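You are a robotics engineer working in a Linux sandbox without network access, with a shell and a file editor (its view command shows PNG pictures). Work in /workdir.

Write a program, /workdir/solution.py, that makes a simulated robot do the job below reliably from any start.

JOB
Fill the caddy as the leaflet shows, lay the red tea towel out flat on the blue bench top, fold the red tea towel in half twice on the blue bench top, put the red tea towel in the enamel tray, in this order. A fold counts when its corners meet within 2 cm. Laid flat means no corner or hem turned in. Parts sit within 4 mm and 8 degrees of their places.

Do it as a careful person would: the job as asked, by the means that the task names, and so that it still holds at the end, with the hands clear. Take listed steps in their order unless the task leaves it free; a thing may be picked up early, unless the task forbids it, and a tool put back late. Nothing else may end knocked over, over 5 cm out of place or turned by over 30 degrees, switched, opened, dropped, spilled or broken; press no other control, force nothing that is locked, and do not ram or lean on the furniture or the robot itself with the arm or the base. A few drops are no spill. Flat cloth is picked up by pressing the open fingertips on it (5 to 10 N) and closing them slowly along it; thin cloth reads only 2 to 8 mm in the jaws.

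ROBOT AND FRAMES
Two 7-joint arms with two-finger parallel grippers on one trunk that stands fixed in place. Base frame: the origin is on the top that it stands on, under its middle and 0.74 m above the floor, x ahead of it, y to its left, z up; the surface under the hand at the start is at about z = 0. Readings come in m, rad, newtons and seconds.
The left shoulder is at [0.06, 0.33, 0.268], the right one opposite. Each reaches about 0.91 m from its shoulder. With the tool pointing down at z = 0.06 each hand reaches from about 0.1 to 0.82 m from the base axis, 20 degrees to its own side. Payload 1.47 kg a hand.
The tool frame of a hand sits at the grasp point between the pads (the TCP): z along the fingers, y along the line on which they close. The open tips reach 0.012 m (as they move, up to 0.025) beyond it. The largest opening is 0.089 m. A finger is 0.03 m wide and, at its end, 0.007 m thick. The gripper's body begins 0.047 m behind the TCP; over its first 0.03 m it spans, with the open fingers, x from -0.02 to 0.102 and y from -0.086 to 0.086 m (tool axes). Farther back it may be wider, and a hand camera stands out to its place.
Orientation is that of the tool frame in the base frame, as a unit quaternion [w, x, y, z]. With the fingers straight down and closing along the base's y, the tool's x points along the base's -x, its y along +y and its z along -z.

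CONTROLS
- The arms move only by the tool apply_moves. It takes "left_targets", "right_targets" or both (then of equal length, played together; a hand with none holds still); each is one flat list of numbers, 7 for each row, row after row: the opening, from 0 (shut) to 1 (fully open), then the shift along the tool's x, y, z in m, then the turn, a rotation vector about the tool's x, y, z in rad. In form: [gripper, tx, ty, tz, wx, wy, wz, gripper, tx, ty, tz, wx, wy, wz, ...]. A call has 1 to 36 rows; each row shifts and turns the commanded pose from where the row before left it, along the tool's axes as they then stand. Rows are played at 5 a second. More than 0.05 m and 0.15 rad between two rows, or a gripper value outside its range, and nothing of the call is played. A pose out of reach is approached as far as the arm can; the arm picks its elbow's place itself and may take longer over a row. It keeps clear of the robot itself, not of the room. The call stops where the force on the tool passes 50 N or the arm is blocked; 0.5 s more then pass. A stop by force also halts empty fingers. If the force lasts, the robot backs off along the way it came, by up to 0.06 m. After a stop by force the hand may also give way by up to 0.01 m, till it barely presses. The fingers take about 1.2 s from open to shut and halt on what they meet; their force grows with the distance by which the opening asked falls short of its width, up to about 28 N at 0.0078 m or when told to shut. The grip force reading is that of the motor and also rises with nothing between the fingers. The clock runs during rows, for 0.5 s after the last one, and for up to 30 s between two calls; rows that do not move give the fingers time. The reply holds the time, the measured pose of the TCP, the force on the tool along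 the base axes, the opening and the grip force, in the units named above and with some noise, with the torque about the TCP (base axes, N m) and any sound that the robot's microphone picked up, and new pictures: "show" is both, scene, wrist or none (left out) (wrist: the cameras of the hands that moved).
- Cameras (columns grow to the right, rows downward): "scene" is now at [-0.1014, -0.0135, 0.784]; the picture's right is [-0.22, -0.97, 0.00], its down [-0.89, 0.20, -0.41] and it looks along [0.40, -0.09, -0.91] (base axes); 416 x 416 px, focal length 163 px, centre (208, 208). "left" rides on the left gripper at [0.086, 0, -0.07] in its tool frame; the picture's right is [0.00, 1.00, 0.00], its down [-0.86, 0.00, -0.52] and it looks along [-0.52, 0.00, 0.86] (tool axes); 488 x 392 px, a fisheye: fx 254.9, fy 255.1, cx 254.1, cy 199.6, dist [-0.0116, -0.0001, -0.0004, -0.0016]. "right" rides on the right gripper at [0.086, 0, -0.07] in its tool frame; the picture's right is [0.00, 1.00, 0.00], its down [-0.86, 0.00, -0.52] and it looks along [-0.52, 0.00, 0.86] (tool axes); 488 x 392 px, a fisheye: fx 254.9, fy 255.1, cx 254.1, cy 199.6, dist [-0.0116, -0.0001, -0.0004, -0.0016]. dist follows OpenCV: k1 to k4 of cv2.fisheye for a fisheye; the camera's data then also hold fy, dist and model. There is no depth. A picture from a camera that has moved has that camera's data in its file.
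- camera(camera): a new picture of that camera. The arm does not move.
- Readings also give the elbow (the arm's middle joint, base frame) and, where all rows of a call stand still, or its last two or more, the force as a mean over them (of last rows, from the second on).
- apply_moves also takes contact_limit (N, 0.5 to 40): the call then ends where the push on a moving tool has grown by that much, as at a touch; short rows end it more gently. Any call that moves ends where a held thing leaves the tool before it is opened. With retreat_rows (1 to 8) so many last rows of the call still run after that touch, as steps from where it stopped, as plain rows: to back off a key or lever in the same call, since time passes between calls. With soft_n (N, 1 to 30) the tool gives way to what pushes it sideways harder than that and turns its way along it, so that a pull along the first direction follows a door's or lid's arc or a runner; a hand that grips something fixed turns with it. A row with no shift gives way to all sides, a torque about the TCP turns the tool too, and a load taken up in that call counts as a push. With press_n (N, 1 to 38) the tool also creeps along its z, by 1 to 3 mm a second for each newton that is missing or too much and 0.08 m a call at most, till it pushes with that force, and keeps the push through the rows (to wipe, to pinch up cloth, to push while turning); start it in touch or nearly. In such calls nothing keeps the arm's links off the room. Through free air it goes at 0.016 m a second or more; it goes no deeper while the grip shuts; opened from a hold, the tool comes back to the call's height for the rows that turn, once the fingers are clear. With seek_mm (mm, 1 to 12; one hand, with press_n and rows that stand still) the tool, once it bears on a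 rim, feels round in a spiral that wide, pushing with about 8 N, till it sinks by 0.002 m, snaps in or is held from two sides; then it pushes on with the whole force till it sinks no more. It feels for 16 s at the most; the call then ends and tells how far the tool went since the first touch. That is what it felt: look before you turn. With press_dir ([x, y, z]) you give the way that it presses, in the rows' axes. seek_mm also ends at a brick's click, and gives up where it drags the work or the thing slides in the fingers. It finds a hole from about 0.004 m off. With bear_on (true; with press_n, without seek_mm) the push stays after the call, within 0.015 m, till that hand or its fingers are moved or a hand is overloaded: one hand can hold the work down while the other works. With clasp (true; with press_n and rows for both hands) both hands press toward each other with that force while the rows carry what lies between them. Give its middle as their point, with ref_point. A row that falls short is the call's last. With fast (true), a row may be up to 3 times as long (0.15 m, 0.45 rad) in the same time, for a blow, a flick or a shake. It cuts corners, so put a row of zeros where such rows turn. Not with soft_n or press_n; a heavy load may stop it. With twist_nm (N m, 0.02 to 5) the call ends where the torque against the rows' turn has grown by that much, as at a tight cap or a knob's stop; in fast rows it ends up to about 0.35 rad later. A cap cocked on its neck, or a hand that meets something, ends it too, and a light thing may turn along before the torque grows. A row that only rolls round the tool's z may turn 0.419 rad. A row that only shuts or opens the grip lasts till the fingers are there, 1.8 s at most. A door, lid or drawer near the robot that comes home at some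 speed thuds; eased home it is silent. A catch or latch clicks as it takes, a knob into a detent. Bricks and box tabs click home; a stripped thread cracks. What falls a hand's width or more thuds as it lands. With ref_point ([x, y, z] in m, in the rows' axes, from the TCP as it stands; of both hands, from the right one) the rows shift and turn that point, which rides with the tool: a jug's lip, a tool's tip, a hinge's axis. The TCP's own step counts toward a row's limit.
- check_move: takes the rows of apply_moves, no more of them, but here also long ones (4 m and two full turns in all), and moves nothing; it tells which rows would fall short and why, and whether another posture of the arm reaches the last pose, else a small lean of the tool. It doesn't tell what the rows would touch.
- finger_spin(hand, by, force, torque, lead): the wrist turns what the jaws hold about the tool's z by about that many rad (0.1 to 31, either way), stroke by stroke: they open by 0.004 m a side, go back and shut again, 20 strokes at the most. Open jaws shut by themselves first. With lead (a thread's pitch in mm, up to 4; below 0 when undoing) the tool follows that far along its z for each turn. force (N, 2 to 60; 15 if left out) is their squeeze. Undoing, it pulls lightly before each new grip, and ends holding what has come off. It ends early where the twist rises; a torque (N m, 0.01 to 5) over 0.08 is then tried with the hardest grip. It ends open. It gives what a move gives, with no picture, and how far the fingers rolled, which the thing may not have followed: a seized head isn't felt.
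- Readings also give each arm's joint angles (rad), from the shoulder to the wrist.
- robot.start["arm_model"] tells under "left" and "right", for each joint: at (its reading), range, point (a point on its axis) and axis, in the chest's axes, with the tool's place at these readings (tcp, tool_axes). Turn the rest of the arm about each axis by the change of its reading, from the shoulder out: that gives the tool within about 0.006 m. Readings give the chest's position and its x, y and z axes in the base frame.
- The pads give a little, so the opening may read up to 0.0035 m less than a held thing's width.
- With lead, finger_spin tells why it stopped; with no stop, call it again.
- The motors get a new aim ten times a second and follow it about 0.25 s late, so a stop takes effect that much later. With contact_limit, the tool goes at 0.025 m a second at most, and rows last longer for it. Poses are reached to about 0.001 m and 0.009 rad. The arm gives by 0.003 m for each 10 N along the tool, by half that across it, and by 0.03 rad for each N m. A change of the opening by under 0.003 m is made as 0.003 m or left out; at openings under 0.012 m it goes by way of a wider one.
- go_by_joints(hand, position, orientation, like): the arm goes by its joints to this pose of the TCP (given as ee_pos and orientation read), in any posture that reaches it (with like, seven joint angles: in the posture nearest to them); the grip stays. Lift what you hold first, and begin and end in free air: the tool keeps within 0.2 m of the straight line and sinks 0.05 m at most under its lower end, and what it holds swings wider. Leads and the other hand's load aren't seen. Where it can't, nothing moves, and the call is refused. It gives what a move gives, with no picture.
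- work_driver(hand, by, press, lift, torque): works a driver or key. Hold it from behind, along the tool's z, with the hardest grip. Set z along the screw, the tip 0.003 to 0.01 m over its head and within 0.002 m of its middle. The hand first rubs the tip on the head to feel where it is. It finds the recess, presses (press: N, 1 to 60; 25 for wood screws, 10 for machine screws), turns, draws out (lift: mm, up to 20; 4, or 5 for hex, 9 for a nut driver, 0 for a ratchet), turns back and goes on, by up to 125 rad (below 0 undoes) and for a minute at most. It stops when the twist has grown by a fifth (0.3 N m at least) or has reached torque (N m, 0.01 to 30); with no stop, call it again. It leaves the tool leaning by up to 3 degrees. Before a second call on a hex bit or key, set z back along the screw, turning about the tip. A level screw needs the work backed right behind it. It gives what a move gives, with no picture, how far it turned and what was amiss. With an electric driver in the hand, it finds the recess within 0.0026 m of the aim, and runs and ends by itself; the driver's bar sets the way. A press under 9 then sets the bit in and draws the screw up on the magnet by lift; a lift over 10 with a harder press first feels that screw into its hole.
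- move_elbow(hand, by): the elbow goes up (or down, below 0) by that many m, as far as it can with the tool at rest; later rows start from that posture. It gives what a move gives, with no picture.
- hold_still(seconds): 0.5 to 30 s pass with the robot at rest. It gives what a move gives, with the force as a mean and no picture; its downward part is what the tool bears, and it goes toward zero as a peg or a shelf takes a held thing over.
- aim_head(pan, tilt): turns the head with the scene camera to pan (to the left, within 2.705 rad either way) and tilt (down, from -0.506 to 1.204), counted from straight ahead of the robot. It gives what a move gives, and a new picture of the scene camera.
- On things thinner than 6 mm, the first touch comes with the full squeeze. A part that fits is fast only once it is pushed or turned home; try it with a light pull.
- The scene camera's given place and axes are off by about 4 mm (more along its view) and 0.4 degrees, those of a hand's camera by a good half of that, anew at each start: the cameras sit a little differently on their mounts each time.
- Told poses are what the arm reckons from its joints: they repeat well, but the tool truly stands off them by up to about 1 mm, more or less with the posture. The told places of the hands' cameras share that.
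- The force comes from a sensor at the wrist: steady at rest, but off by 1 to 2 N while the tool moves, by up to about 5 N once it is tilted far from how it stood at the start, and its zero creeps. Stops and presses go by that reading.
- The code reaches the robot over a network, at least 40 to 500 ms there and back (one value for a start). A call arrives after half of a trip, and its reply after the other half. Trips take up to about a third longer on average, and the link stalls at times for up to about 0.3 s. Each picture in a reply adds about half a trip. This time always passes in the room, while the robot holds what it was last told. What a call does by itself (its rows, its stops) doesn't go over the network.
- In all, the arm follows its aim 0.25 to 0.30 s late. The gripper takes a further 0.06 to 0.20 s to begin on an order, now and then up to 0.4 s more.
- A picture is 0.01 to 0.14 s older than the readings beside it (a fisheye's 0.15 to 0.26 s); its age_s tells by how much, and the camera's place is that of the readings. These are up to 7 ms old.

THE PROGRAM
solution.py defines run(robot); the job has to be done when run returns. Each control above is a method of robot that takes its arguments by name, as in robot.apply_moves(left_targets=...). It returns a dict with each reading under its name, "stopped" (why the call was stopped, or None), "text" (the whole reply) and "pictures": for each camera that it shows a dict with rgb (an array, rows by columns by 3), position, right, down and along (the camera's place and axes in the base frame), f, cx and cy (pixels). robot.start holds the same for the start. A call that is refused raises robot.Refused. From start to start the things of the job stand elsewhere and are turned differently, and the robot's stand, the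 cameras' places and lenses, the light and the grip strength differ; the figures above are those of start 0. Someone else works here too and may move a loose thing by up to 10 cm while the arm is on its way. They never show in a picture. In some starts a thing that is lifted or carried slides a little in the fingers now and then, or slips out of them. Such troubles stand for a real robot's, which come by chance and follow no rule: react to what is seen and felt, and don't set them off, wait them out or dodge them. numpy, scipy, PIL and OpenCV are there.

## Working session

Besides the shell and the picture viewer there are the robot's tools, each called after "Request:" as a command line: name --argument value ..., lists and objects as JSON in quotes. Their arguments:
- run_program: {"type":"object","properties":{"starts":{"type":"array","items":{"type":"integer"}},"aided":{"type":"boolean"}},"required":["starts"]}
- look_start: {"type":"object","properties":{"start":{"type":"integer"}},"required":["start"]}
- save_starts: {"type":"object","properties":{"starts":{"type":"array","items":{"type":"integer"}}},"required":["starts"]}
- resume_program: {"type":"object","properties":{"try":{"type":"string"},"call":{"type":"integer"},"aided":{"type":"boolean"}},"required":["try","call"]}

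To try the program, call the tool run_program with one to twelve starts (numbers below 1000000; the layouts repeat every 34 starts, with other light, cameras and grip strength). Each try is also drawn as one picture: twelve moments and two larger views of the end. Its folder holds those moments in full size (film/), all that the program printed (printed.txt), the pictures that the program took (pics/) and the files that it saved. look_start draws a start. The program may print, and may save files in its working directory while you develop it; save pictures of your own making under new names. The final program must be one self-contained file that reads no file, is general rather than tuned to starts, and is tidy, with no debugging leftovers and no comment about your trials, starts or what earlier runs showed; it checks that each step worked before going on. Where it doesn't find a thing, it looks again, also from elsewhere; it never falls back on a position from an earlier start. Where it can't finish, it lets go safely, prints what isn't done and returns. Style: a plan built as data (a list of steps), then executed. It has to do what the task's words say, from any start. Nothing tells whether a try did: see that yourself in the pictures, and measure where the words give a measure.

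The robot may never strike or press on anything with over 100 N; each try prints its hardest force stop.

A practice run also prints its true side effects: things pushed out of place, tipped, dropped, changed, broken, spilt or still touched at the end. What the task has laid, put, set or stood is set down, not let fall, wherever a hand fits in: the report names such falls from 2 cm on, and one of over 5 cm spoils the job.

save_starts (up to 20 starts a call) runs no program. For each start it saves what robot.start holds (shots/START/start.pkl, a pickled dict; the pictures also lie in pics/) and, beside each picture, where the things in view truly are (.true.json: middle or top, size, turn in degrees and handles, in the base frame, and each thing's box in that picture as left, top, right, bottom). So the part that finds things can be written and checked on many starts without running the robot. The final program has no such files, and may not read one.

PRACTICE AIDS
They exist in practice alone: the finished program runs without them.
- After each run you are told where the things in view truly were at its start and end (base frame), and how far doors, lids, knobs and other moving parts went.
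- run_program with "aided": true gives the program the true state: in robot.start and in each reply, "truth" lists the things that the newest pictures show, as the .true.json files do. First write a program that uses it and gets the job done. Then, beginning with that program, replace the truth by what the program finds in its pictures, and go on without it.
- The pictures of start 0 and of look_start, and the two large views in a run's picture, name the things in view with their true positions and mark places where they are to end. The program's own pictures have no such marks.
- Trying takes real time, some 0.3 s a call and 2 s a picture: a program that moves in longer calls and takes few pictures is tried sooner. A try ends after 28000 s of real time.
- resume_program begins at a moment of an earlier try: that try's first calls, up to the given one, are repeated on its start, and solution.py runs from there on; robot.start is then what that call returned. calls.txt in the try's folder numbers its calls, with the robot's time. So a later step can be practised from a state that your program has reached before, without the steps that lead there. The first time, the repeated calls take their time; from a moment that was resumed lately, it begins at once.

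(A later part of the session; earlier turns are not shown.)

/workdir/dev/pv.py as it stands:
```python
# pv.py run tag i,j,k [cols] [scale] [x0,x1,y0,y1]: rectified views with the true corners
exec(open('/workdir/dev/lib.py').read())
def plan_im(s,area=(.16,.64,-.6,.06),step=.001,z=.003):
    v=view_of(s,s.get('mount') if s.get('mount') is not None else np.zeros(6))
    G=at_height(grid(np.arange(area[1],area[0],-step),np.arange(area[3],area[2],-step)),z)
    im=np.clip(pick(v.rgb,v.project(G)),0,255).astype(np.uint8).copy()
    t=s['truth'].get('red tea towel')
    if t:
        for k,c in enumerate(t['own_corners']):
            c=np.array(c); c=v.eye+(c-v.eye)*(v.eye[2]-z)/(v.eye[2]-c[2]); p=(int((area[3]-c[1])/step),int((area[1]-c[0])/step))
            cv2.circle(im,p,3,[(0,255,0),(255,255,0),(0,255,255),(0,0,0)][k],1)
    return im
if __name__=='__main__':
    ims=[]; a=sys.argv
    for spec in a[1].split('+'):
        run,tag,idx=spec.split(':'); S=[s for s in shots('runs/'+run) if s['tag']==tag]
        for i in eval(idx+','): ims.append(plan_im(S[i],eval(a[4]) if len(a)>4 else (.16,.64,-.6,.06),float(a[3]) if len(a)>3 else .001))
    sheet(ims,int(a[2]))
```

```bash
cd /workdir && cat dev/src/40_cloth.py dev/src/90_main.py dev/src/99_debug.py dev/build.sh dev/tl.sh
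```

```text
# ---------------------------------------------------------------- seeing the towel and the tray

TOWEL_SIZE = vec(0.31, 0.45)
TRAY_SIZE, TRAY_TOP, TRAY_LIP = vec(0.3, 0.225), 0.03, 0.004
ENAMEL = Colour((-0.05, -0.04, 0.3), (0.06, 0.06, 0.8))
FAR_LEFT, NEAR_LEFT, NEAR_RIGHT, FAR_RIGHT = range(4)
SIGNS = np.array([(1, 1), (-1, 1), (-1, -1), (1, -1)])
FOLD_HEIGHT = 0.01      # how high the bulge of a loose fold stands over the cloth
Flap = namedtuple("Flap", "depth corner outward")


class Box(namedtuple("Box", "centre angle size")):
    """A rectangle on the bench."""

    def at(self, local):
        return self.centre + turned(local, self.angle)

    def corners(self, inset=0.0):
        return self.at(SIGNS * (self.size / 2 - inset))

    def sides(self, count=40):
        return np.linspace(self.corners(), np.roll(self.corners(), -1, 0), count, axis=1)

    def nearest(self, point, inset):
        return self.at(np.clip(turned(point - self.centre, -self.angle), inset - self.size / 2, self.size / 2 - inset))

    def outside(self, points):
        """How far points lie outside the rectangle; below 0 within."""
        return (np.abs(turned(points - self.centre, -self.angle)) - self.size / 2).max(-1)


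def disc(radius, step):
    return cv2.getStructuringElement(cv2.MORPH_ELLIPSE, (2 * round(radius / step) + 1,) * 2)


class Cloth:
    """The towel's outline in some views, the box that its straight sides lie on, and its outermost corners."""

    def __init__(self, views, z=0.003):
        plan = Plan(views, lambda view: view.tone[..., 0].copy(), ((0.05, 0.68), (-0.75, 0.32)), z, step=0.001)
        red = cv2.morphologyEx(np.uint8(plan.value > 0.45), cv2.MORPH_CLOSE, disc(0.009, plan.step))
        _, labels, sizes, _ = cv2.connectedComponentsWithStats(red)
        if sizes[1:, 4].max(initial=0) * plan.step ** 2 < 0.01:
            raise Failed("the towel is not in sight")
        red = np.uint8(labels == 1 + sizes[1:, 4].argmax())
        mask = red | cv2.dilate(red, np.ones((17, 17))) & (plan.value > 0.02) & (plan.seen > 0.5)
        columns, rows = max(cv2.findContours(mask, cv2.RETR_EXTERNAL, cv2.CHAIN_APPROX_NONE)[0], key=len)[:, 0].T
        self.outline = plan.places[rows, columns]
        eye = views[0].eye
        self.raised_outline = self.outline + (eye[:2] - self.outline) * FOLD_HEIGHT / eye[2]
        self.whole = cv2.erode(plan.seen, disc(0.002, plan.step))[rows, columns].min() > 0.5
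        self.box = max(map(self.box_at, rad(np.arange(-45, 45, 0.5))), key=lambda box: np.exp(
            -np.abs(box.outside(self.outline)) / 0.004).sum())
        self.corners = self.outermost(turned(SIGNS, self.box.angle))

    def outermost(self, directions):
        return self.outline[(self.outline @ np.transpose(directions)).argmax(0)]

    def box_at(self, angle):
        low, high = np.percentile(turned(self.outline, -angle), (1, 99), axis=0)
        return Box(turned((low + high) / 2, angle), angle, high - low)

    def flap(self, index):
        """A corner that is turned in, mirrored over the fold that cuts it off the outline."""
        corner, angle = self.box.corners()[index], self.box.angle
        for _ in range(3):
            distances = np.linalg.norm(self.outline - corner, axis=1)
            near = self.outline[distances < 3.2 * distances.min() + 0.02]
            corner = turned((turned(near, -angle) * SIGNS[index]).max(0) * SIGNS[index], angle)
        normals = turned(SIGNS[index] * ray(rad(np.arange(10, 81))).reshape(2, -1).T, angle)
        depths = ((corner - self.raised_outline) @ normals.T).min(0)
        return Flap(depths.max(), corner, normals[depths.argmax()])


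def find_tray(views):
    plan = Plan(views, lambda view: view.like(ENAMEL), ((0.1, 0.7), (-0.3, 0.4)), TRAY_TOP - 0.003)
    pose, score = plan.match(lambda local: (np.abs(local) < TRAY_SIZE / 2 + TRAY_LIP).all(-1), TRAY_SIZE,
                             rad(np.arange(-30, 31)))
    log("TRAY score %.2f" % score)
    if score < 0.3:
        raise Failed("the tray is not in sight")
    return Box(pose[:2], pose[2], TRAY_SIZE)


def find_bench_edge(views, y):
    """The x at which the bench top ends, ahead of the robot and about this y."""
    plan = Plan(views, lambda view: view.tone[..., 0] - view.tone[..., 1], ((0.45, 0.7), (y - 0.1, y + 0.1)), 0, step=0.001)
    blue = ((plan.value < -0.25) & (plan.seen > 0.5)).mean(1) > 0.15
    if not blue.any() or plan.seen[np.flatnonzero(blue)[-1] + 1:][:5].sum() == 0:
        raise Failed("the edge of the bench is not in sight")
    return plan.places[blue, 0, 0].max()


# ---------------------------------------------------------------- the job

Step = namedtuple("Step", "goal action before_retry", defaults=[None])


def plan(rig):
    """The job's steps. Each one checks its own result; one that may be tried again tells what must come first."""
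    filling = Filling(rig)
    folding = Folding(rig, filling)
    return [
        Step("take the left hand out of the way", folding.park),
        *(Step(f"put the {part.name} in the caddy", partial(filling.put, part)) for part in LEAFLET),
        Step("lay the towel out flat", folding.lay_flat, folding.park),
        Step("fold the towel in half", folding.fold_lengthwise, folding.lay_flat),
        Step("turn the folded towel to the bench's edge", folding.turn_strip),
        Step("fold the towel in half again", folding.fold_across, folding.hang_over_edge),
        Step("turn the towel's hems to the bench's edge", folding.turn_stack),
        Step("put the towel in the tray", folding.put_in_tray, folding.hang_over_edge),
    ]


def execute(rig, step):
    for retries in (2, 1, 0):
        try:
            TAG[0] = step.goal; log("STEP", step.goal, "call", rig.robot.n)
            return step.action()
        except Failed as failure:
            if not (retries and step.before_retry):
                raise
            print(f"Trying again to {step.goal}: {failure}.")
            log("RETRY", failure)
            rig.let_go(HANDS)
            step.before_retry()


def run(robot):
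    rig = Rig(robot)
    RIG[0] = rig
    steps = plan(rig)
    for index, step in enumerate(steps):
        try:
            execute(rig, step)
        except (Failed, robot.Refused) as failure:
            log("FAILED", traceback.format_exc())
            with suppress(Failed, robot.Refused):
                rig.let_go(HANDS)
            print(f"Stopped: {failure}. Not done: {'; '.join(rest.goal for rest in steps[index:])}.")
            return
    print("The caddy is filled, and the towel lies folded in the tray.")


# ======== development only
import pickle, traceback, time
np.set_printoptions(precision=4, suppress=True, linewidth=200)
LOG = open('log.txt', 'w', buffering=1)
def log(*a): print(*a, file=LOG)
TRUTH = {}
SHOTS = []
class Spy:
    def __init__(s, robot):
        s.r = robot; s.start = robot.start; s.Refused = robot.Refused; s.n = 0; s.last = robot.start
        TRUTH.update({t['name']: t for t in robot.start.get('truth', [])})
    def __getattr__(s, name):
        def call(**kw):
            try: r = getattr(s.r, name)(**kw)
            except s.Refused as e:
                log('  >> REFUSED', name, e); raise
            s.n += 1
            TRUTH.update({t['name']: t for t in r.get('truth', [])})
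            if name == 'camera':
                SHOTS.append(dict(mount=RIG[0].mount.get(kw['camera']) if RIG[0] else None, n=s.n, cam=kw['camera'], truth=dict(TRUTH), seen=[t['name'] for t in r.get('truth', [])], tag=TAG[0],
                                  state={k: v for k, v in s.last.items() if k.startswith(('left_', 'right_'))}))
                log('  #%d pic %d %s' % (s.n, len(SHOTS) - 1, kw['camera']))
                pickle.dump(SHOTS, open('shots.pkl', 'wb'))
            else:
                s.last = r
                for l in r['text'].split('\n'):
                    if not l.startswith(('left_', 'right_', 'clock', 'chest', 'head', 'left joints', 'right joints', 'hardest', 'stops so')): log('  >>', l)
                for h in HANDS:
                    if kw.get('hand') == h or h + '_targets' in kw:
                        log('  #%d' % s.n, name[:5], h[0], r[h + '_ee_pos'], 'F', r[h + '_ft_force'], 'w', r[h + '_gripper_width'], r[h + '_finger_force'], 't', r['clock'], 'elb', np.round(r[h + '_elbow'], 2))
            return r
        return call
TAG = ['']
def error(part, found):
    t = TRUTH.get(part.name)
    if not t or found is None: return ''
    return 'err %s tilt %s' % (np.round(1000 * (found.foot + found.axis * part.kind.height / 2 - t['centre']), 1), t.get('tilt'))
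def dev_fill(rig):
    rig.travel(LEFT, Pose(vec(0.35, 0.25, 0.3), down(0)))
    f = Filling(rig)
    for part in LEAFLET: f.put(part)
    return f

def dev_topple(rig, which):
    rig.travel(LEFT, Pose(vec(0.35, 0.25, 0.3), down(0)))
    f = Filling(rig)
    for i, part in enumerate(LEAFLET):
        if i in which:
            f.survey()
            point = f.loose[part].foot + part.kind.grip_z * UP
            g = f.roomiest(part, [(Pose(point, down(yaw, rad(22)), 0.06), 0.001 * abs(yaw - 2 * np.sin(100 * point[0]))) for yaw in rad(np.arange(-150, 121, 15))])
            f.take(part, g)
            d = vec(ray(yaw_of(g.axes)), 0); R = spin(np.cross(d, UP) * rad(42))
            foot = f.loose[part].foot + 0.014 * UP + 0.03 * d
            rig.shift([RIGHT], 0.014 * UP)
            rig.move({RIGHT: [Pose(foot + R @ (part.kind.grip_z * UP), R @ g.axes)]})
            rig.shift([RIGHT], 0, width=0.07); rig.rise([RIGHT], 0.2); rig.robot.hold_still(seconds=2)
            f.loose = {}; log("TOPPLED", part.name, -d)
        f.put(part)

RIG = [None]
def tcorn(): return np.array(TRUTH['red tea towel']['own_corners'])
def note(cloth=None, tag=''):
    if 'red tea towel' not in TRUTH: return
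    t = TRUTH['red tea towel']; c = tcorn(); d = lambda i, j: int(1000 * length(c[i] - c[j]))
    log("TOWEL", TAG[0], tag, (1000 * c).round().astype(int).tolist(), 'open', t.get('lies_open'), 'top', t['top_z'], 'gaps 01 %d 32 %d | 03 %d 12 %d 02 %d 13 %d' % (d(0, 1), d(3, 2), d(0, 3), d(1, 2), d(0, 2), d(1, 3)))
    if cloth is not None:
        log("  SEEN", cloth.whole, cloth.box.centre, '%.1f' % np.degrees(cloth.box.angle), cloth.box.size, (1000 * cloth.corners).round().astype(int).tolist())
def error_tray(box):
    t = TRUTH.get('enamel tray')
    return (box.centre, box.angle) if not t else ((1000 * (box.centre - t['centre'][:2])).round(1), np.degrees(box.angle))
def peek(tag, default=None):
    RIG[0].look(RIGHT); note(None, tag)
    if default is not None:
        c = tcorn(); log("  GUESS", default); return (c[0, :2] + c[1, :2]) / 2
def dev_known(rig):
    """a Filling as it is after its job, from pictures"""
    RIG[0] = rig; f = Filling(rig)
    f.views = f.look_round(LOOKOUTS[0]); f.sheet = find_sheet(f.views)
    k = TRUTH['sauce caddy']; f.caddy = vec(k['centre'][:2], rad((k['yaw'] % 180) - 90)); f.placed = list(LEAFLET)
    return f
def dev_towel(rig, f, steps=('lay_flat', 'fold_lengthwise', 'turn_strip', 'fold_across', 'turn_stack', 'put_in_tray'), w=None):
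    RIG[0] = rig; w = w or Folding(rig, f)
    for step in steps:
        TAG[0] = step; log("STEP", step, 'call', rig.robot.n); getattr(w, step)()
    return w
def dev_resume(rig, see=None):
    """a Folding as it was in the resumed run"""
    RIG[0] = rig; f = Filling.__new__(Filling); f.rig = rig; w = Folding(rig, f)
    if 'enamel tray' not in TRUTH or 'sauce caddy' not in TRUTH: rig.robot.camera(camera='scene'); SHOTS.clear()
    here = vec(TRUTH['enamel tray']['centre'][:2], TRUTH['sauce caddy']['centre'][:2])
    key, mount, w.edge, yaw = min(KNOWN, key=lambda k: length(here - k[0]))
    rig.mount[RIGHT] = np.array(mount); w.tray = Box(here[:2], rad((yaw + 45) % 90 - 45), TRAY_SIZE)
    k = TRUTH['sauce caddy']; ring = Box(here[2:], rad(k['yaw']), np.array(k['size'][:2])).sides().reshape(-1, 2)
    f.obstacles = lambda *a, **k: at_height(at_height(ring, 0), 0.004)
    log("RESUME", here, w.edge, w.tray.angle); note()
    return w
#!/bin/bash
# build.sh 'line'...  : dev build with a custom run(); 'main' : the real run() with logging; no arguments: the final program
cd /workdir
if [ $# -eq 0 ]; then python3 dev/final.py; else
cat dev/src/[1-9]*.py > solution.py
{ echo; echo 'main=run'; echo 'def run(robot):'; echo '    robot=Spy(robot)'; echo '    try:'; for l in "$@"; do echo "        $l"; done; echo '    except Exception: log("CRASH",traceback.format_exc())'; } >> solution.py
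fi; python3 -m py_compile solution.py
#!/bin/bash
# towel log without the per-call lines
for d in "$@"; do echo "== $d"; sed -n '/^STEP\( lay\|$\)/,$p' runs/$d/log.txt | grep -v '^  #\|^  File\|^    \|^  >> *$\|^BERTH\|^TRAY\|^EDGE\|^  SEEN\|^FAILED' | sed 's/^TOWEL [^[]*\[/T [/; s/, /,/g; s/ open / o/; s/ top / t/' | cut -c1-150; done
```

```bash
cd /workdir && cat dev/src/20_view.py dev/src/30_caddy.py
```

```text
# ---------------------------------------------------------------- pictures

BENCH_COLOUR = vec(95, 135, 170)
Colour = namedtuple("Colour", "middle spread")      # as tones: log red/green, log blue/green, log brightness
BENCH = Colour((-0.31, 0.2, -0.05), (0.06, 0.06, 0.35))


def grid(xs, ys):
    return np.stack(np.meshgrid(xs, ys, indexing="ij"), -1)


def circle(centre, radius, count=24):
    angles = np.arange(count) * 2 * np.pi / count
    return np.asarray(centre) + radius * np.stack([np.cos(angles), np.sin(angles)], -1)


def pick(image, pixels):
    """The values of an image at any array of places."""
    flat = pixels.reshape(-1, 2).astype(np.float32)
    rows = np.resize(flat, (-(-len(flat) // 1024), 1024, 2))
    values = cv2.remap(image, rows, None, cv2.INTER_LINEAR, borderMode=cv2.BORDER_CONSTANT)
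    return values.reshape(-1, *image.shape[2:])[:len(flat)].reshape(*pixels.shape[:-1], *image.shape[2:])


class View:
    """One picture of a hand's camera, with its colours balanced on the bench top.

    mount corrects the camera's told place: a shift and a turn in the camera's own axes.
    """

    def __init__(self, picture, mount, tool):
        self.picture, self.layers = picture, {}
        self.remount(mount)
        rgb = picture["rgb"].astype(np.float32)
        self.free = self._free_pixels(rgb, tool)
        pixels = self.project(at_height(grid(np.arange(0.1, 0.55, 0.01), np.arange(-0.9, 0.3, 0.01)), 0))
        colours = pick(rgb, pixels)[pick(self.free, pixels) > 0.5]
        bench = colours[(colours[:, 2] > 1.15 * colours[:, 0]) & (colours.max(1) < 250)]
        self.rgb = rgb * (BENCH_COLOUR / np.median(bench, 0) if len(bench) > 20 else 1).astype(np.float32)
        red, green, blue = np.log(cv2.GaussianBlur(self.rgb, (0, 0), 0.7) + 12).transpose(2, 0, 1)
        self.tone = np.dstack([red - green, blue - green, (red + green + blue) / 3 - np.log(BENCH_COLOUR + 12).mean()])

    def _free_pixels(self, rgb, tool):
        """1 where the picture shows the room, 0 on the hand and outside the lens's circle."""
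        free = (cv2.erode(cv2.dilate(rgb.max(2), np.ones((5, 5))), np.ones((13, 13))) > 6).astype(np.float32)
        half, tip = tool.width / 2, tip_reach(tool.width)
        for side in (-1, 1):
            finger = [(x, side * (half + y), z) for x in (-0.018, 0.018)
                      for y, z in ((-0.002, tip + 0.002), (0.01, tip + 0.002), (-0.002, -0.045), (0.05, -0.04))]
            pixels = self.project(tool.point + np.array(finger) @ tool.axes.T)
            cv2.fillConvexPoly(free, cv2.convexHull(pixels.astype(np.int32)), 0)
        free[int(self.project(tool.point - 0.038 * tool.axes[:, 2])[1]):] = 0
        return free

    def remount(self, mount):
        told = np.array([self.picture[key] for key in ("right", "down", "along")]).T
        self.eye, self.axes = np.array(self.picture["position"]) + told @ mount[:3], told @ spin(mount[3:])

    def project(self, points):
        x, y, z = np.moveaxis((points - self.eye) @ self.axes, -1, 0)
        radius = np.hypot(x, y) + 1e-9
        angle = np.arctan2(radius, z)
        scale = angle * np.polyval([*self.picture["dist"][::-1], 1], np.minimum(angle, 1.6) ** 2) / radius
        return np.stack([self.picture["cx"] + self.picture["f"] * x * scale,
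                         self.picture["cy"] + self.picture["fy"] * y * scale], -1)

    def like(self, colour):
        """For each pixel, 0 to 1, how well it has a colour."""
        if colour not in self.layers:
            misfit = (((self.tone - colour.middle) / colour.spread) ** 2).sum(2)
            self.layers[colour] = (1 / (1 + (misfit / 7) ** 3)).astype(np.float32)
        return self.layers[colour]

    def at(self, layer, points):
        """A layer's values where points appear, and 1 or 0 for whether each is in sight."""
        pixels = self.project(points)
        return pick(layer, pixels), pick(self.free, pixels)


class Plan:
    """A layer of the views (a function of a view) as it lies on a level plane, seen from above."""

    def __init__(self, views, layer, area, z, step=0.002):
        self.step, self.places = step, grid(np.arange(*area[0], step), np.arange(*area[1], step))
        values, seen = np.swapaxes([view.at(layer(view), at_height(self.places, z)) for view in views], 0, 1)
        self.seen = seen.max(0)
        self.value = (values * seen).sum(0) / (seen.sum(0) + 1e-3)

    def match(self, inside, size, angles):
        """The (x, y, angle) at which a flat shape fits best, and how well, up to 1."""
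        offsets = np.arange(-int(length(size) / 2 / self.step) - 8, 0) * self.step
        offsets = grid(*[vec(offsets, 0, -offsets[::-1])] * 2)
        best = (-1, None)
        for angle in angles:
            local = turned(offsets, -angle)
            shape = inside(local)
            rest = ~shape & (np.abs(local) < np.array(size) / 2 + 0.012).all(-1)
            stencil = (shape / shape.sum() - rest / rest.sum()).astype(np.float32)
            fit = cv2.filter2D((self.value - 0.5) * self.seen, -1, stencil, borderType=cv2.BORDER_CONSTANT)
            if fit.max() > best[0]:
                best = (fit.max(), vec(self.places.reshape(-1, 2)[fit.argmax()], angle))
        return best[1], best[0]


def fit_edges(views, curves, guess, slack, reaches=(5, 3, 2)):
    """Adjust a model's values, each within about its slack, till its curves lie on edges in the views.

    Gives the values and, for each curve, the share of its points that found an edge.
    """
    values = guess
    for reach in reaches:
        steps, marks = np.arange(-reach - 1, reach + 1.1, 0.25), []
        for view in views:
            pixels = view.project(curves(values, view))
            normals = np.gradient(pixels, axis=-2)[..., ::-1] * [1, -1]
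            normals /= np.linalg.norm(normals, axis=-1, keepdims=True)
            tones = pick(view.tone, pixels[..., None, :] + normals[..., None, :] * steps[:, None])
            tones = np.exp(tones[..., 2:] / 2) * np.concatenate([tones[..., :2], 2 + 0 * tones[..., 2:]], -1)
            contrast = np.linalg.norm(tones[..., 8:, :] - tones[..., :-8, :], axis=-1)
            weight = pick(view.free, pixels) * np.clip(contrast.max(-1) / 0.1 - 0.5, 0, 1)
            marks.append((pixels + normals * steps[4:-4][contrast.argmax(-1), None], normals, weight))

        def misses(trial):
            return np.array([((view.project(curves(trial, view)) - edges) * normals).sum(-1)
                             for view, (edges, normals, _) in zip(views, marks)])

        weights = np.array([weight for *_, weight in marks])
        values = least_squares(lambda trial: vec(weights.ravel() * np.arctan(misses(trial).ravel() / reach * 2) * reach,
                                                 (trial - guess) / slack * 2), values, x_scale=slack).x
    return values, (weights * (np.abs(misses(values)) < 1.2)).mean(-1).max(0)


# ---------------------------------------------------------------- seeing the caddy and its parts

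UP = vec(0, 0, 1)
Kind = namedtuple("Kind", "radius side painted height grip_z hole_radius")
BOTTLE = Kind(radius=0.021, side=0.09, painted=0.09, height=0.13, grip_z=0.087, hole_radius=0.0217)
POT = Kind(radius=0.016, side=0.066, painted=0.046, height=0.07, grip_z=0.06, hole_radius=0.0167)
CADDY_SIZE, CADDY_TOP, CADDY_FLOOR = vec(0.12, 0.188), 0.034, 0.008
SHEET_WIDTH, SHEET_TOP, SHEET_SLOPE = 0.42, 0.265, 0.5      # the leaflet leans back by that much of its height
WOOD = Colour((0.12, -0.15, -0.12), (0.06, 0.075, 0.19))
CHROME = Colour((-0.09, 0.05, 0.33), (0.05, 0.045, 0.27))

# What the leaflet shows: each part with its hole, in the caddy's own frame, and its colour.
Part = namedtuple("Part", "name kind hole colour")
LEAFLET = [
    Part("relish bottle", BOTTLE, (-0.031, 0.0627), Colour((0.2, -0.04, -0.7), (0.12, 0.1, 0.2))),
    Part("mustard bottle", BOTTLE, (-0.031, 0), Colour((0.12, -1.05, -0.22), (0.08, 0.3, 0.25))),
    Part("tomato sauce bottle", BOTTLE, (-0.031, -0.0627), Colour((0.9, 0.04, -0.62), (0.2, 0.1, 0.25))),
    Part("herb pot", POT, (0.031, 0.0627), Colour((-0.56, -0.1, -0.58), (0.11, 0.1, 0.25))),
    Part("pepper pot", POT, (0.031, 0), Colour((-0.25, 0.18, -0.85), (0.12, 0.08, 0.22))),
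    Part("salt pot", POT, (0.031, -0.0627), Colour((-0.11, 0.07, 0.05), (0.055, 0.04, 0.22))),
]
Found = namedtuple("Found", "foot axis score")      # the middle of a part's bottom, and the way to its top


def hole_of(part, caddy):
    return caddy[:2] + turned(part.hole, caddy[2])


def rims(parts, caddy):
    return at_height([circle(hole_of(part, caddy), part.kind.hole_radius) for part in parts], CADDY_TOP)


def fit_caddy(views, empty, caddy):
    """The caddy's (x, y, angle) near a guess, measured on the holes still empty; or None."""
    caddy, found = fit_edges(views, lambda values, view: rims(empty, values), caddy, vec(0.005, 0.005, 0.02))
    return caddy if found[0] > 0.7 or found.mean() > 0.6 else None


def match_caddy(views, last=None):
    """The caddy's rough (x, y, angle) by its wood; if it was seen before, it has not been turned round."""
    def wood(local):
        holes = [np.linalg.norm(local - part.hole, axis=-1) < part.kind.hole_radius for part in LEAFLET]
        return (np.abs(local) < CADDY_SIZE / 2).all(-1) & ~np.any(holes, 0)

    angles = rad(np.arange(0, 360, 3)) if last is None else last[2] + rad(np.arange(-60, 61, 3))
    plan = Plan(views, lambda view: view.like(WOOD), ((0.2, 0.65), (-1.0, -0.3)), CADDY_TOP)
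    caddy, fit = plan.match(wood, CADDY_SIZE, angles)
    if fit < 0.15:
        raise Failed("the caddy is not in sight")
    return caddy


def calibrate_camera(views, caddy):
    """The correction of the camera's mount by which views from several sides agree on the caddy's holes."""
    def curves(values, view):
        view.remount(values[3:])
        return rims(LEAFLET, values)

    values, found = fit_edges(views, curves, vec(caddy, np.zeros(6)), vec(0.01, 0.01, 0.05, [0.002] * 3, [0.005] * 3))
    if found.mean() < 0.8:
        raise Failed("the caddy's holes are not in sight")
    return values[3:]


def find_sheet(views):
    """The middle of the leaflet's lower edge, and the way that it faces."""
    plan = Plan(views, lambda view: 1 - view.like(BENCH), ((-0.02, 0.32), (-1.1, -0.35)), 0, step=0.004)
    return plan.match(lambda local: (local[..., 0] < 0) & (local[..., 0] > -0.04) & (np.abs(local[..., 1]) < SHEET_WIDTH / 2),
                      (0.056, SHEET_WIDTH), rad(np.arange(-20, 21, 2)))[0]


def facing(view, feet, axis, kind):
    """For parts at feet: the directions toward the camera and to the side, and the sine and cosine of the view."""
    sight = view.eye - feet - axis * kind.side / 2
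    sight /= np.linalg.norm(sight, axis=-1, keepdims=True)
    side = np.cross(axis, sight)
    sine = np.linalg.norm(side, axis=-1, keepdims=True) + 1e-6
    return np.cross(side / sine, axis), side / sine, sine[..., 0], sight @ axis


def top_colour(part):
    return part.colour if part.kind is BOTTLE else CHROME


def likeness(views, part, feet, axis):
    """How well the views show the part at each of the feet: its colours within its outline and not around it."""
    kind, r = part.kind, part.kind.radius
    flank = [(*(r * ray(a)), z * kind.painted) for a in (-0.8, 0, 0.8) for z in (0.1, 0.35, 0.6, 0.9)]
    top = [(*point, kind.side + (0.004 if axis[2] else -0.006)) for point in circle((0, 0), 0.6 * r, 6)]
    top += [(0, 0, z) for z in (0.1, 0.11, 0.12) if kind is BOTTLE]
    ring = [(0, side * (r + 0.006), z * kind.side) for side in (-1, 1) for z in (0.15, 0.5, 0.9)]
    if axis[2]:
        ring += [(r + 0.006, 0, -0.004), (-r - 0.006, 0, kind.side + 0.01)]
    else:
        ring += [(0, side * 0.013, z) for side in (-1, 1) for z in (-0.012, max(kind.height - 0.004, kind.side + 0.016))]
        ring += [(0, 0, -0.014), (0, 0, kind.height + 0.014)]
    sums = np.zeros((2, 3, len(feet)))
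    for view in views:
        front, side, sine, cosine = facing(view, feet, axis, kind)
        body, lid = view.like(part.colour), view.like(top_colour(part))
        for row, (samples, layer, weight) in enumerate([(flank, body, sine ** 2), (top, lid, cosine > -0.3),
                                                        (ring, np.maximum(body, lid), 1)]):
            f, s, z = np.array(samples).T[..., None, None]
            value, seen = view.at(layer, feet + f * front + s * side + z * axis)
            sums[:, row] += (value * seen).mean(0) * weight, seen.mean(0) * weight
    flank, top, ring = sums[0] / (sums[1] + [[0.02], [0.1], [0.1]])
    return np.sqrt((flank + 0.02) * (top + 0.02)) - 0.7 * ring


def likeliest(views, part, feet, axes):
    scores = np.array([likeness(views, part, feet, axis) for axis in axes])
    which, where = np.unravel_index(scores.argmax(), scores.shape)
    return Found(feet[where], axes[which], scores.max())


def fit_part(views, part, found):
    """A found part's place, measured on its two sides and the front of its bottom."""
    kind, heights, arc = part.kind, np.linspace(0.012, part.kind.side - 0.008, 12), np.linspace(-1.2, 1.2, 12)
    lines = [(0 * arc, 0 * arc + 1, heights), (0 * arc, 0 * arc - 1, heights), (np.cos(arc), np.sin(arc), 0 * arc + 0.001)]

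    def pose(values):
        return Found(found.foot + vec(values[:2], 0), spin(values[2] * UP) @ found.axis, found.score)

    def outline(values, view):
        foot, axis, _ = pose(values)
        front, side, _, _ = facing(view, foot, axis, kind)
        return np.array([foot + kind.radius * (np.outer(f, front) + np.outer(s, side)) + np.outer(z, axis)
                         for f, s, z in lines])

    return pose(fit_edges(views, outline, np.zeros(3), vec(0.004, 0.004, 0.1), (4, 3, 2))[0])


def find_part(views, part, places):
    """The likeliest way for a part to stand or lie at one of the places on the bench."""
    near = at_height(grid(*[np.arange(-0.006, 0.0061, 0.002)] * 2).reshape(-1, 2), 0)
    best = likeliest(views, part, at_height(places, 0), [UP])
    best = likeliest(views, part, best.foot + near, [UP])
    if best.score < 0.62:
        lying = likeliest(views, part, at_height(places, part.kind.radius), at_height(circle((0, 0), 1, 24), 0))
        lying = likeliest(views, part, lying.foot + near, [spin(turn * UP) @ lying.axis for turn in (-0.1, 0, 0.1)])
        best = max(best, lying, key=lambda found: found.score)
    return fit_part(views, part, best)
```

```bash
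cd /workdir && cat dev/src/35_fill.py
```

```text
# ---------------------------------------------------------------- filling the caddy

CARRY_Z = 0.148     # height of a carried part's bottom: over the bottles in the caddy
LOOKOUTS = [[((0.33, -0.72, 0.33), -90), ((0.42, -0.63, 0.27), 0), ((0.33, -0.56, 0.33), 90)],
            [((0.36, -0.5, 0.3), 30), ((0.44, -0.74, 0.3), -40), ((0.32, -0.8, 0.3), -120)]]


class NoRoom(Failed):
    """Other things leave the hand no room."""


def hand_points(width):
    """Points on the outside of a hand and its wrist, in the tool frame."""
    half, tip = width / 2, tip_reach(width)
    finger = [(half, tip), (half + 0.007, tip), (half + 0.009, 0), (half + 0.017, -0.015), (half + 0.028, -0.03),
              (half + 0.042, -0.047), (half + 0.042, -0.075), (half + 0.015, -0.047)]
    points = [(x, side * y, z) for y, z in finger for side in (-1, 1) for x in (-0.016, 0, 0.016)]
    points += [(x, y, z) for x in (-0.02, 0.04, 0.06, 0.08, 0.102) for y in (-0.03, -0.01, 0.01, 0.03)
               for z in (-0.047, -0.075)]
    points += [(*point, z) for point in circle((0, 0), 0.052, 16) for z in (-0.08, -0.14, -0.2)]
    return np.array(points)


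def clearance(pose, balls):
    """Least distance from a hand to things given as balls, one (x, y, z, radius) in each row."""
    points = pose.point + hand_points(pose.width) @ pose.axes.T
    return (cdist(points, balls[:, :3]) - balls[:, 3]).min()


def raised(pose, by):
    return pose._replace(point=pose.point + by * UP)


def balls_of(part, found):
    kind = part.kind
    chain = [(z, kind.radius) for z in np.linspace(0.008, kind.side - 0.006, 8)]
    chain += [(0.1, 0.016), (0.115, 0.008), (0.125, 0.006)] * (kind is BOTTLE)
    return np.array([vec(found.foot + z * found.axis, radius) for z, radius in chain])


class Filling:
    """Puts the parts in the caddy with the right hand, and keeps what is known of where things are."""

    def __init__(self, rig):
        self.rig = rig
        self.caddy = self.sheet = None
        self.views, self.loose, self.placed = [], {}, []

    def empty(self):
        return [part for part in LEAFLET if part not in self.placed]

    def seated(self, part):
        return Found(vec(hole_of(part, self.caddy), CADDY_FLOOR), UP, 1)

    def obstacles(self, but=None):
        """All that stands on this end of the bench, as balls."""
        things = {**self.loose, **{part: self.seated(part) for part in self.placed}}
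        block = self.caddy[:2] + turned(grid(np.linspace(-0.047, 0.047, 7), np.linspace(-0.081, 0.081, 11)), self.caddy[2])
        z, y = grid(np.arange(0, SHEET_TOP, 0.015), np.linspace(-1, 1, 29) * (SHEET_WIDTH / 2 - 0.01)).reshape(-1, 2).T
        sheet = at_height(self.sheet[:2] + turned(np.stack([-SHEET_SLOPE * z - 0.012, y], 1), self.sheet[2]), z)
        return np.vstack([at_height(at_height(block.reshape(-1, 2), 0.018), 0.018), at_height(sheet, 0.014),
                          *(balls_of(part, found) for part, found in things.items() if part is not but)])

    def free_places(self):
        """The places on the bench at which a loose part could be."""
        places = grid(np.arange(0.06, 0.6, 0.006), np.arange(-0.99, -0.25, 0.006)).reshape(-1, 2)
        x, y = turned(places - self.sheet[:2], -self.sheet[2]).T
        clear = (x > 0.012) | (np.abs(y) > SHEET_WIDTH / 2 + 0.02)
        clear &= (np.abs(turned(places - self.caddy[:2], -self.caddy[2])) > CADDY_SIZE / 2).any(1)
        return places[clear & (np.linalg.norm(places - self.rig.arms[RIGHT].base, axis=1) > 0.1)]

    def look_round(self, lookouts):
        rig, views = self.rig, []
        rig.rise([RIGHT], 0.38 if rig.pose(RIGHT).point[0] < 0.12 else 0.3)
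        for point, yaw in lookouts:
            (rig.swing if rig.holds(RIGHT) else rig.travel)(RIGHT, Pose(vec(point), down(rad(yaw))))
            views.append(rig.look(RIGHT))
        return views

    def find_caddy(self, views):
        caddy = match_caddy(views, self.caddy)
        if self.caddy is None:
            self.rig.mount[RIGHT] = calibrate_camera(views, caddy)
        caddy = fit_caddy(views, self.empty(), caddy)
        if caddy is None:
            raise Failed("the caddy's holes are not in sight")
        self.caddy = caddy

    def survey(self):
        """Find the caddy, the leaflet and the loose parts; where one is not plain to see, look from more sides."""
        self.views, self.loose = [], {}
        for lookouts in LOOKOUTS:
            self.views += self.look_round(lookouts)
            try:
                self.find_caddy(self.views)
            except Failed:
                continue
            self.sheet = find_sheet(self.views)
            finds = {part: find_part(self.views, part, self.free_places()) for part in self.empty()}
            for part, found in finds.items(): log("FOUND", part.name, found.foot, found.axis, "%.2f" % found.score, error(part, found))
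            self.loose = {part: found for part, found in finds.items() if found.score > 0.33}
            if all(found.score > 0.55 and found.axis[2] for found in finds.values()):
                return

    def roomiest(self, part, options):
        """Of (pose, dislike) pairs, a pose that the hand can come down to, clear of the other things."""
        balls, arm = self.obstacles(but=part), self.rig.arms[RIGHT]
        rooms = [min(clearance(raised(pose, z), balls) for z in (0, 0.03, 0.06)) for pose, _ in options]
        for room, (pose, _) in sorted(zip(rooms, options), key=lambda pair: pair[1][1] - min(pair[0], 0.016)):
            if room > 0.001 and all(arm.posture(raised(pose, z)) is not None for z in (CARRY_Z, 0)):
                log("pose", pose.point, "yaw %.0f lean %.0f room %.3f" % (np.degrees(yaw_of(pose.axes)), np.degrees(lean_of(pose.axes)), room))
                return pose
        raise NoRoom(f"there is no room for the hand at the {part.name}")

    def hole_yaw(self, part):
        """Where the hand's camera points as a part goes in: the fingers then pass beside no bottle."""
        return wrap(self.caddy[2] - rad(90) * (part.kind is BOTTLE))

    def look_closer(self, part):
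        """How far a part is from where it was thought to be, by one more view from near by."""
        view, found = self.rig.look(RIGHT), self.loose[part]
        near = at_height(grid(*[np.arange(-0.021, 0.022, 0.003)] * 2).reshape(-1, 2), 0)
        scores = likeness([view], part, found.foot + near, found.axis)
        here = scores[np.linalg.norm(near, axis=1) < 0.0035].max()
        log("STILL %.2f %.2f" % (here, scores.max()), error(part, found))
        if here < max(0.2, 0.65 * scores.max()):
            raise Failed(f"the {part.name} is not where it was")
        log("   ", error(part, fit_part([*self.views, view], part, found)))
        return fit_part([*self.views, view], part, found).foot - found.foot

    def take(self, part, grasp):
        """Come down on a part from above, see that it is still there, and shut the jaws on it."""
        rig = self.rig
        rig.travel(RIGHT, Pose(vec(grasp.point[:2], 0.21), grasp.axes))
        rig.move({RIGHT: [raised(grasp, max(0.06, 0.14 - grasp.point[2]))]})
        if rig.move({RIGHT: [grasp._replace(point=grasp.point + self.look_closer(part))]}, step=0.02, contact_limit=6):
            raise Failed(f"something is in the way of the {part.name}")
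        rig.shift([RIGHT], 0, width=0.0)
        if abs(rig.read(RIGHT, "gripper_width") - 2 * part.kind.radius + 0.001) > 0.004:
            rig.shift([RIGHT], 0, width=grasp.width)
            raise Failed(f"the jaws missed the {part.name}")

    def release(self, part):
        self.rig.shift([RIGHT], 0, width=2 * part.kind.radius + 0.012)
        self.rig.shift([RIGHT], -0.045 * self.rig.pose(RIGHT).axes[:, 2])
        self.rig.rise([RIGHT], 0.2)

    def set_down(self, part, pose):
        """Carry a held part to a pose on the bench, lower it till it touches and let go."""
        rig, over = self.rig, Pose(vec(pose.point[:2], CARRY_Z + part.kind.grip_z), pose.axes)
        rig.rise([RIGHT], over.point[2], step=0.025)
        rig.swing(RIGHT, over._replace(axes=down(yaw_of(pose.axes), max(0, lean_of(pose.axes)))), step=0.03)
        rig.move({RIGHT: [over]}, turn=0.1)
        rig.move({RIGHT: [Pose(pose.point - 0.01 * UP, pose.axes)]}, step=0.01, contact_limit=3)
        self.release(part)

    def handle(self, part, grasp, place):
        """Take a part and place it; if that fails with the part still held, put it back."""
        self.take(part, grasp)
        try:
            place()
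        except Failed:
            if self.rig.holds(RIGHT):
                self.set_down(part, grasp)
            raise

    def grasp_standing(self, part):
        point = self.loose[part].foot + part.kind.grip_z * UP
        return self.roomiest(part, [(Pose(point, down(yaw, lean), 2 * part.kind.radius + 0.02),
                                     0.001 * abs(yaw - self.hole_yaw(part)) + 0.015 * lean)
                                    for lean in rad([0, 10, 18, 25]) for yaw in rad(np.arange(-150, 121, 15))])

    def grasp_lying(self, part):
        """From above, near the part's top, with the camera on that side."""
        (foot, axis, _), kind = self.loose[part], part.kind
        return self.roomiest(part, [
            (Pose(vec((foot + (kind.grip_z - 0.008 + 0.012 * lean) * axis)[:2], 0.026 + 0.012 * lean),
                  down(heading(axis) + skew, lean), 2 * kind.radius + 0.02), 0.03 * abs(skew) - 0.015 * lean)
            for lean in rad([25, 15, 5]) for skew in rad([0, -12, 12])])

    def stand_elsewhere(self, part, away_from=None):
        """Stand a part, upright or lying, on a free spot of the bench."""
        (foot, axis, _), base = self.loose[part], self.rig.arms[RIGHT].base
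        grasp = self.grasp_standing(part) if axis[2] else self.grasp_lying(part)
        upright = spin(np.cross(vec(ray(yaw_of(grasp.axes)), 0), UP) * (0 if axis[2] else np.pi / 2))
        bench = Plan(self.views, lambda view: view.like(BENCH), ((0.2, 0.52), (-0.9, -0.38)), 0, step=0.006)
        spots = bench.places[::5, ::5][cv2.blur(bench.value, (9, 9))[::5, ::5] > 0.85]
        balls, options = self.obstacles(but=part), []
        for spot in spots[(cdist(spots, balls[:, :2]) - balls[:, 3]).min(1) > 0.045]:
            if length(spot - base) < 0.6 and (away_from is None or length(spot - away_from) > 0.16):
                for skew in rad([0, -35, 35, -70, 70]):
                    turn = spin((heading(spot - base) + skew - yaw_of(grasp.axes)) * UP) @ upright
                    pose = Pose(vec(spot, 0) + turn @ (grasp.point - foot), turn @ grasp.axes, grasp.width)
                    wrist = pose.point - 0.27 * pose.axes[:, 2]
                    if cdist([wrist], balls[:, :3]).min() > 0.17:
                        options.append((pose, 0.002 * abs(skew) - 0.03 * min(wrist[1], -0.35)))
        stand = self.roomiest(part, options)
        self.handle(part, grasp, lambda: self.set_down(part, stand))

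    def make_room(self, part):
        """Move the part that stands nearest to this one out of the way."""
        here = self.loose[part].foot + part.kind.grip_z * self.loose[part].axis
        rooms = {other: clearance(Pose(here, down(0), 0.06), balls_of(other, found))
                 for other, found in self.loose.items() if other is not part and found.axis[2]}
        if min(rooms.values(), default=1) > 0.05:
            raise Failed(f"there is no room for the hand at the {part.name}")
        self.stand_elsewhere(min(rooms, key=rooms.get), away_from=here[:2])

    def over_hole(self, part):
        """Carry a part to over its hole, wherever the caddy now is; gives the pose with the part at the bench's level."""
        rig, held = self.rig, self.rig.pose(RIGHT).axes
        rig.rise([RIGHT], CARRY_Z + part.kind.grip_z, step=0.025)
        for lookouts in [*LOOKOUTS, None]:
            axes = spin((self.hole_yaw(part) - yaw_of(held)) * UP) @ held
            rig.swing(RIGHT, Pose(vec(hole_of(part, self.caddy), CARRY_Z + part.kind.grip_z), axes), step=0.03)
            caddy = fit_caddy([rig.look(RIGHT)], self.empty(), self.caddy)
            log("OVER", None if caddy is None else np.round(1000 * (hole_of(part, caddy) - hole_of(part, self.caddy)), 1))
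            if caddy is not None:
                self.caddy = caddy
                return Pose(vec(hole_of(part, caddy), part.kind.grip_z), axes)
            if lookouts:
                self.find_caddy(self.look_round(lookouts))
        raise Failed("the caddy's holes are not in sight")

    def insert(self, part):
        """Lower a held part into its hole, feeling for the hole if it meets the rim."""
        rig, goal = self.rig, self.over_hole(part)
        rig.move({RIGHT: [raised(goal, CADDY_TOP + 0.018)]}, step=0.03)
        for seek in (4, 9, None):
            rig.rise([RIGHT], goal.point[2] - 0.006, step=0.01, contact_limit=4)
            log("DEPTH %.4f" % (rig.pose(RIGHT).point[2] - part.kind.grip_z), seek)
            if rig.pose(RIGHT).point[2] - part.kind.grip_z < CADDY_TOP - 0.01:
                return
            if seek:
                rig.move({RIGHT: [rig.pose(RIGHT)]}, rest=3, press_n=9, seek_mm=seek, press_dir=(-UP @ goal.axes).tolist())
                rig.shift([RIGHT], 0.002 * UP)
        raise Failed(f"the {part.name} does not go into its hole")

    def stands_in_hole(self, part):
        view = self.rig.look(RIGHT)
        top = at_height(circle(hole_of(part, self.caddy), 0.008, 8), CADDY_FLOOR + part.kind.side + 0.004)
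        log("SEATED %.2f" % view.at(view.like(top_colour(part)), top)[0].mean(), error(part, self.seated(part)))
        return view.at(view.like(top_colour(part)), top)[0].mean() > 0.2

    def try_to_put(self, part):
        """Put a part in its hole and give True, or else do what must be done first."""
        if part not in self.loose:
            self.survey()
        if part not in self.loose:
            raise Failed(f"the {part.name} is not in sight")
        try:
            if not self.loose[part].axis[2]:
                return self.stand_elsewhere(part)
            grasp = self.grasp_standing(part)
        except NoRoom:
            return self.make_room(part)
        self.handle(part, grasp, lambda: self.insert(part))
        self.release(part)
        return self.stands_in_hole(part)

    def put(self, part):
        trouble = Failed(f"the {part.name} is not seen in its hole")
        for _ in range(8):
            try:
                TAG[0] = part.name
                if self.try_to_put(part):
                    self.placed.append(part)
                    del self.loose[part]
                    return
            except Failed as failure:
                log("TROUBLE", failure)
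                trouble = failure
                self.rig.let_go([RIGHT])
            self.loose = {}
        raise trouble
```

```bash
cd /workdir && cat dev/cv.py dev/lib.py; python3 dev/cv.py 070_start2:6,7 2; dev/tl.sh 070_start2 | head -30
```

```text
# cv.py run:index[,index2]+... : outline, box and flaps of the views taken at the lay-flat step
exec(open('/workdir/dev/pv.py').read().split("if __name__")[0])
def draw(S,area=(.17,.63,-.58,.06),step=.001):
    im=plan_im(S[0],area,step); c=Cloth([view_of(s,s['mount']) for s in S])
    P=lambda p:(int((area[3]-p[1])/step),int((area[1]-p[0])/step))
    for p in c.outline[::3]: cv2.circle(im,P(p),0,(255,255,0),1)
    cv2.polylines(im,[np.array([P(p) for p in c.box.corners()])],True,(0,255,0),1)
    for k in range(4):
        f=c.flap(k)
        if f.depth>.026: cv2.line(im,P(f.corner),P(f.corner-(2*f.depth-.017)*f.outward),(255,0,255),1)
    return im
if __name__=='__main__':
    ims=[]
    for spec in sys.argv[1].split('+'):
        run,idx=spec.split(':'); S=[s for s in shots('runs/'+run) if s['tag'].startswith('lay')]
        ims.append(draw([S[i] for i in eval(idx+',')]))
    sheet(ims,int(sys.argv[2]))
import glob,pickle,os,sys
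_src=''.join(open(f).read() for f in sorted(glob.glob('/workdir/dev/src/[1-8]*.py')))
exec(compile(_src,'solution_src','exec'))
np.set_printoptions(precision=4, suppress=True, linewidth=200)
def start_of(l): return pickle.load(open(f'/workdir/shots/{l}/start.pkl','rb'))
TR=pickle.load(open('/workdir/dev/truth.pkl','rb'))
import json
def shots(run):
    """list of dicts with view() maker"""
    S=pickle.load(open(f'{run}/shots.pkl','rb'))
    fs=[f for f in sorted(glob.glob(f'{run}/pics/*.png')) if not os.path.basename(f).startswith('000_')]
    for s,f in zip(S,fs[-len(S):]): s['file']=f
    return S
def view_of(s,mount=np.zeros(6)):
    j=json.load(open(s['file'].replace('.png','.json'))); j['rgb']=cv2.imread(s['file'])[:,:,::-1].copy()
    h=s['cam']; st=s['state']; w,x,y,z=st[h+'_orientation']
    return View(j,mount,Pose(np.array(st[h+'_ee_pos']),Rotation.from_quat([x,y,z,w]).as_matrix(),st[h+'_gripper_width']))
def sheet(ims,cols,out='/tmp/o.png'):
    ims=[np.clip(i if i.ndim==3 else np.dstack([i]*3),0,255).astype(np.uint8) for i in ims]
    H=max(i.shape[0] for i in ims);W=max(i.shape[1] for i in ims)
    ims=[cv2.copyMakeBorder(i,0,H-i.shape[0],0,W-i.shape[1],0) for i in ims]
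    while len(ims)%cols: ims.append(ims[0]*0)
    cv2.imwrite(out,np.vstack([np.hstack(ims[i:i+cols]) for i in range(0,len(ims),cols)])[:,:,::-1])
def log(*a): pass
def error(*a): pass
TAG=['']
def note(*a): pass
== 070_start2
STEP lay the towel out flat call 98
T [[390,-250,2],[133,-88,4],[307,-316,2],[498,-494,4]] o0.72 t0.025 gaps 01 303 32 261 | 03 266 12 286 02 106 13 545
FLAPS [0.1105 0.0133 0.133  0.0079] [0.1556 0.123  0.1626 0.0801] dent 0.0931
T [[481,-269,2],[252,-75,2],[392,-325,2],[569,-520,5]] o0.71 t0.026 gaps 01 300 32 263 | 03 265 12 286 02 105 13 546
FLAPS [0.1268 0.0123 0.1372 0.0082] [0.1191 0.0045 0.142  0.0054] dent 0.0932
FLAP depth 0.137 [ 0.3999 -0.3433] [-0.5519 -0.8339]
FLAP depth 0.127 [ 0.4461 -0.2573] [0.3987 0.9171]
T [[585,-73,5],[284,-107,7],[296,-469,2],[580,-429,1]] o0.79 t0.033 gaps 01 302 32 286 | 03 356 12 362 02 490 13 437
FLAPS [0.025  0.0134 0.0191 0.0131] [0.0405 0.0245 0.0655 0.0974] dent 0.0786
T [[599,-135,3],[287,-130,7],[254,-483,2],[518,-502,1]] o0.82 t0.029 gaps 01 312 32 264 | 03 375 12 354 02 490 13 437
FLAPS [0.0097 0.0156 0.0186 0.011 ] [0.0455 0.0404 0.0424 0.0591] dent 0.0419
T [[569,-144,3],[258,-104,5],[264,-495,2],[572,-510,1]] o0.9 t0.02 gaps 01 313 32 308 | 03 366 12 391 02 465 13 513
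FLAPS [0.0126 0.014  0.0196 0.0087] [0.032  0.0054 0.0314 0.017 ] dent 0.0290
T [[574,-105,7],[265,-135,5],[270,-507,3],[574,-482,1]] o0.84 t0.016 gaps 01 310 32 305 | 03 377 12 372 02 504 13 464
FLAPS [0.0083 0.0131 0.0126 0.0099] [0.002  0.0316 0.0206 0.0441] dent 0.0310
T [[564,-158,4],[257,-104,6],[256,-495,4],[564,-516,1]] o0.89 t0.016 gaps 01 311 32 308 | 03 358 12 391 02 456 13 513
FLAPS [0.0177 0.0152 0.0141 0.01  ] [0.046  0.0073 0.0303 0.0135] dent 0.0384
T [[567,-112,5],[256,-133,5],[271,-504,4],[576,-480,1]] o0.87 t0.015 gaps 01 311 32 305 | 03 368 12 371 02 491 13 472
FLAPS [0.0139 0.014  0.0139 0.0094] [0.0091 0.03   0.023  0.0462] dent 0.0403
T [[564,-158,5],[259,-103,5],[256,-493,4],[564,-516,1]] o0.9 t0.015 gaps 01 309 32 308 | 03 358 12 390 02 455 13 513
FLAPS [0.0185 0.0145 0.0134 0.0101] [0.046  0.0073 0.0314 0.0135] dent 0.0346
T [[569,-108,6],[260,-140,6],[274,-506,4],[578,-482,1]] o0.86 t0.017 gaps 01 310 32 304 | 03 374 12 366 02 495 13 467
FLAPS [0.016  0.0112 0.0132 0.0095] [0.0014 0.0308 0.0219 0.0455] dent 0.0434
T [[572,-156,6],[264,-107,5],[255,-498,3],[565,-520,1]] o0.91 t0.016 gaps 01 311 32 310 | 03 364 12 391 02 466 13 511
FLAPS [0.0174 0.0128 0.0135 0.0097] [0.0452 0.0102 0.0275 0.0092] dent 0.0299
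T [[572,-110,6],[263,-139,6],[273,-505,4],[577,-483,1]] o0.86 t0.016 gaps 01 310 32 304 | 03 373 12 366 02 495 13 465
FLAPS [0.0142 0.0111 0.0132 0.0101] [0.0036 0.0293 0.0227 0.0444] dent 0.0409
RETRY the towel does not lie flat
STEP lay the towel out flat call 244
```

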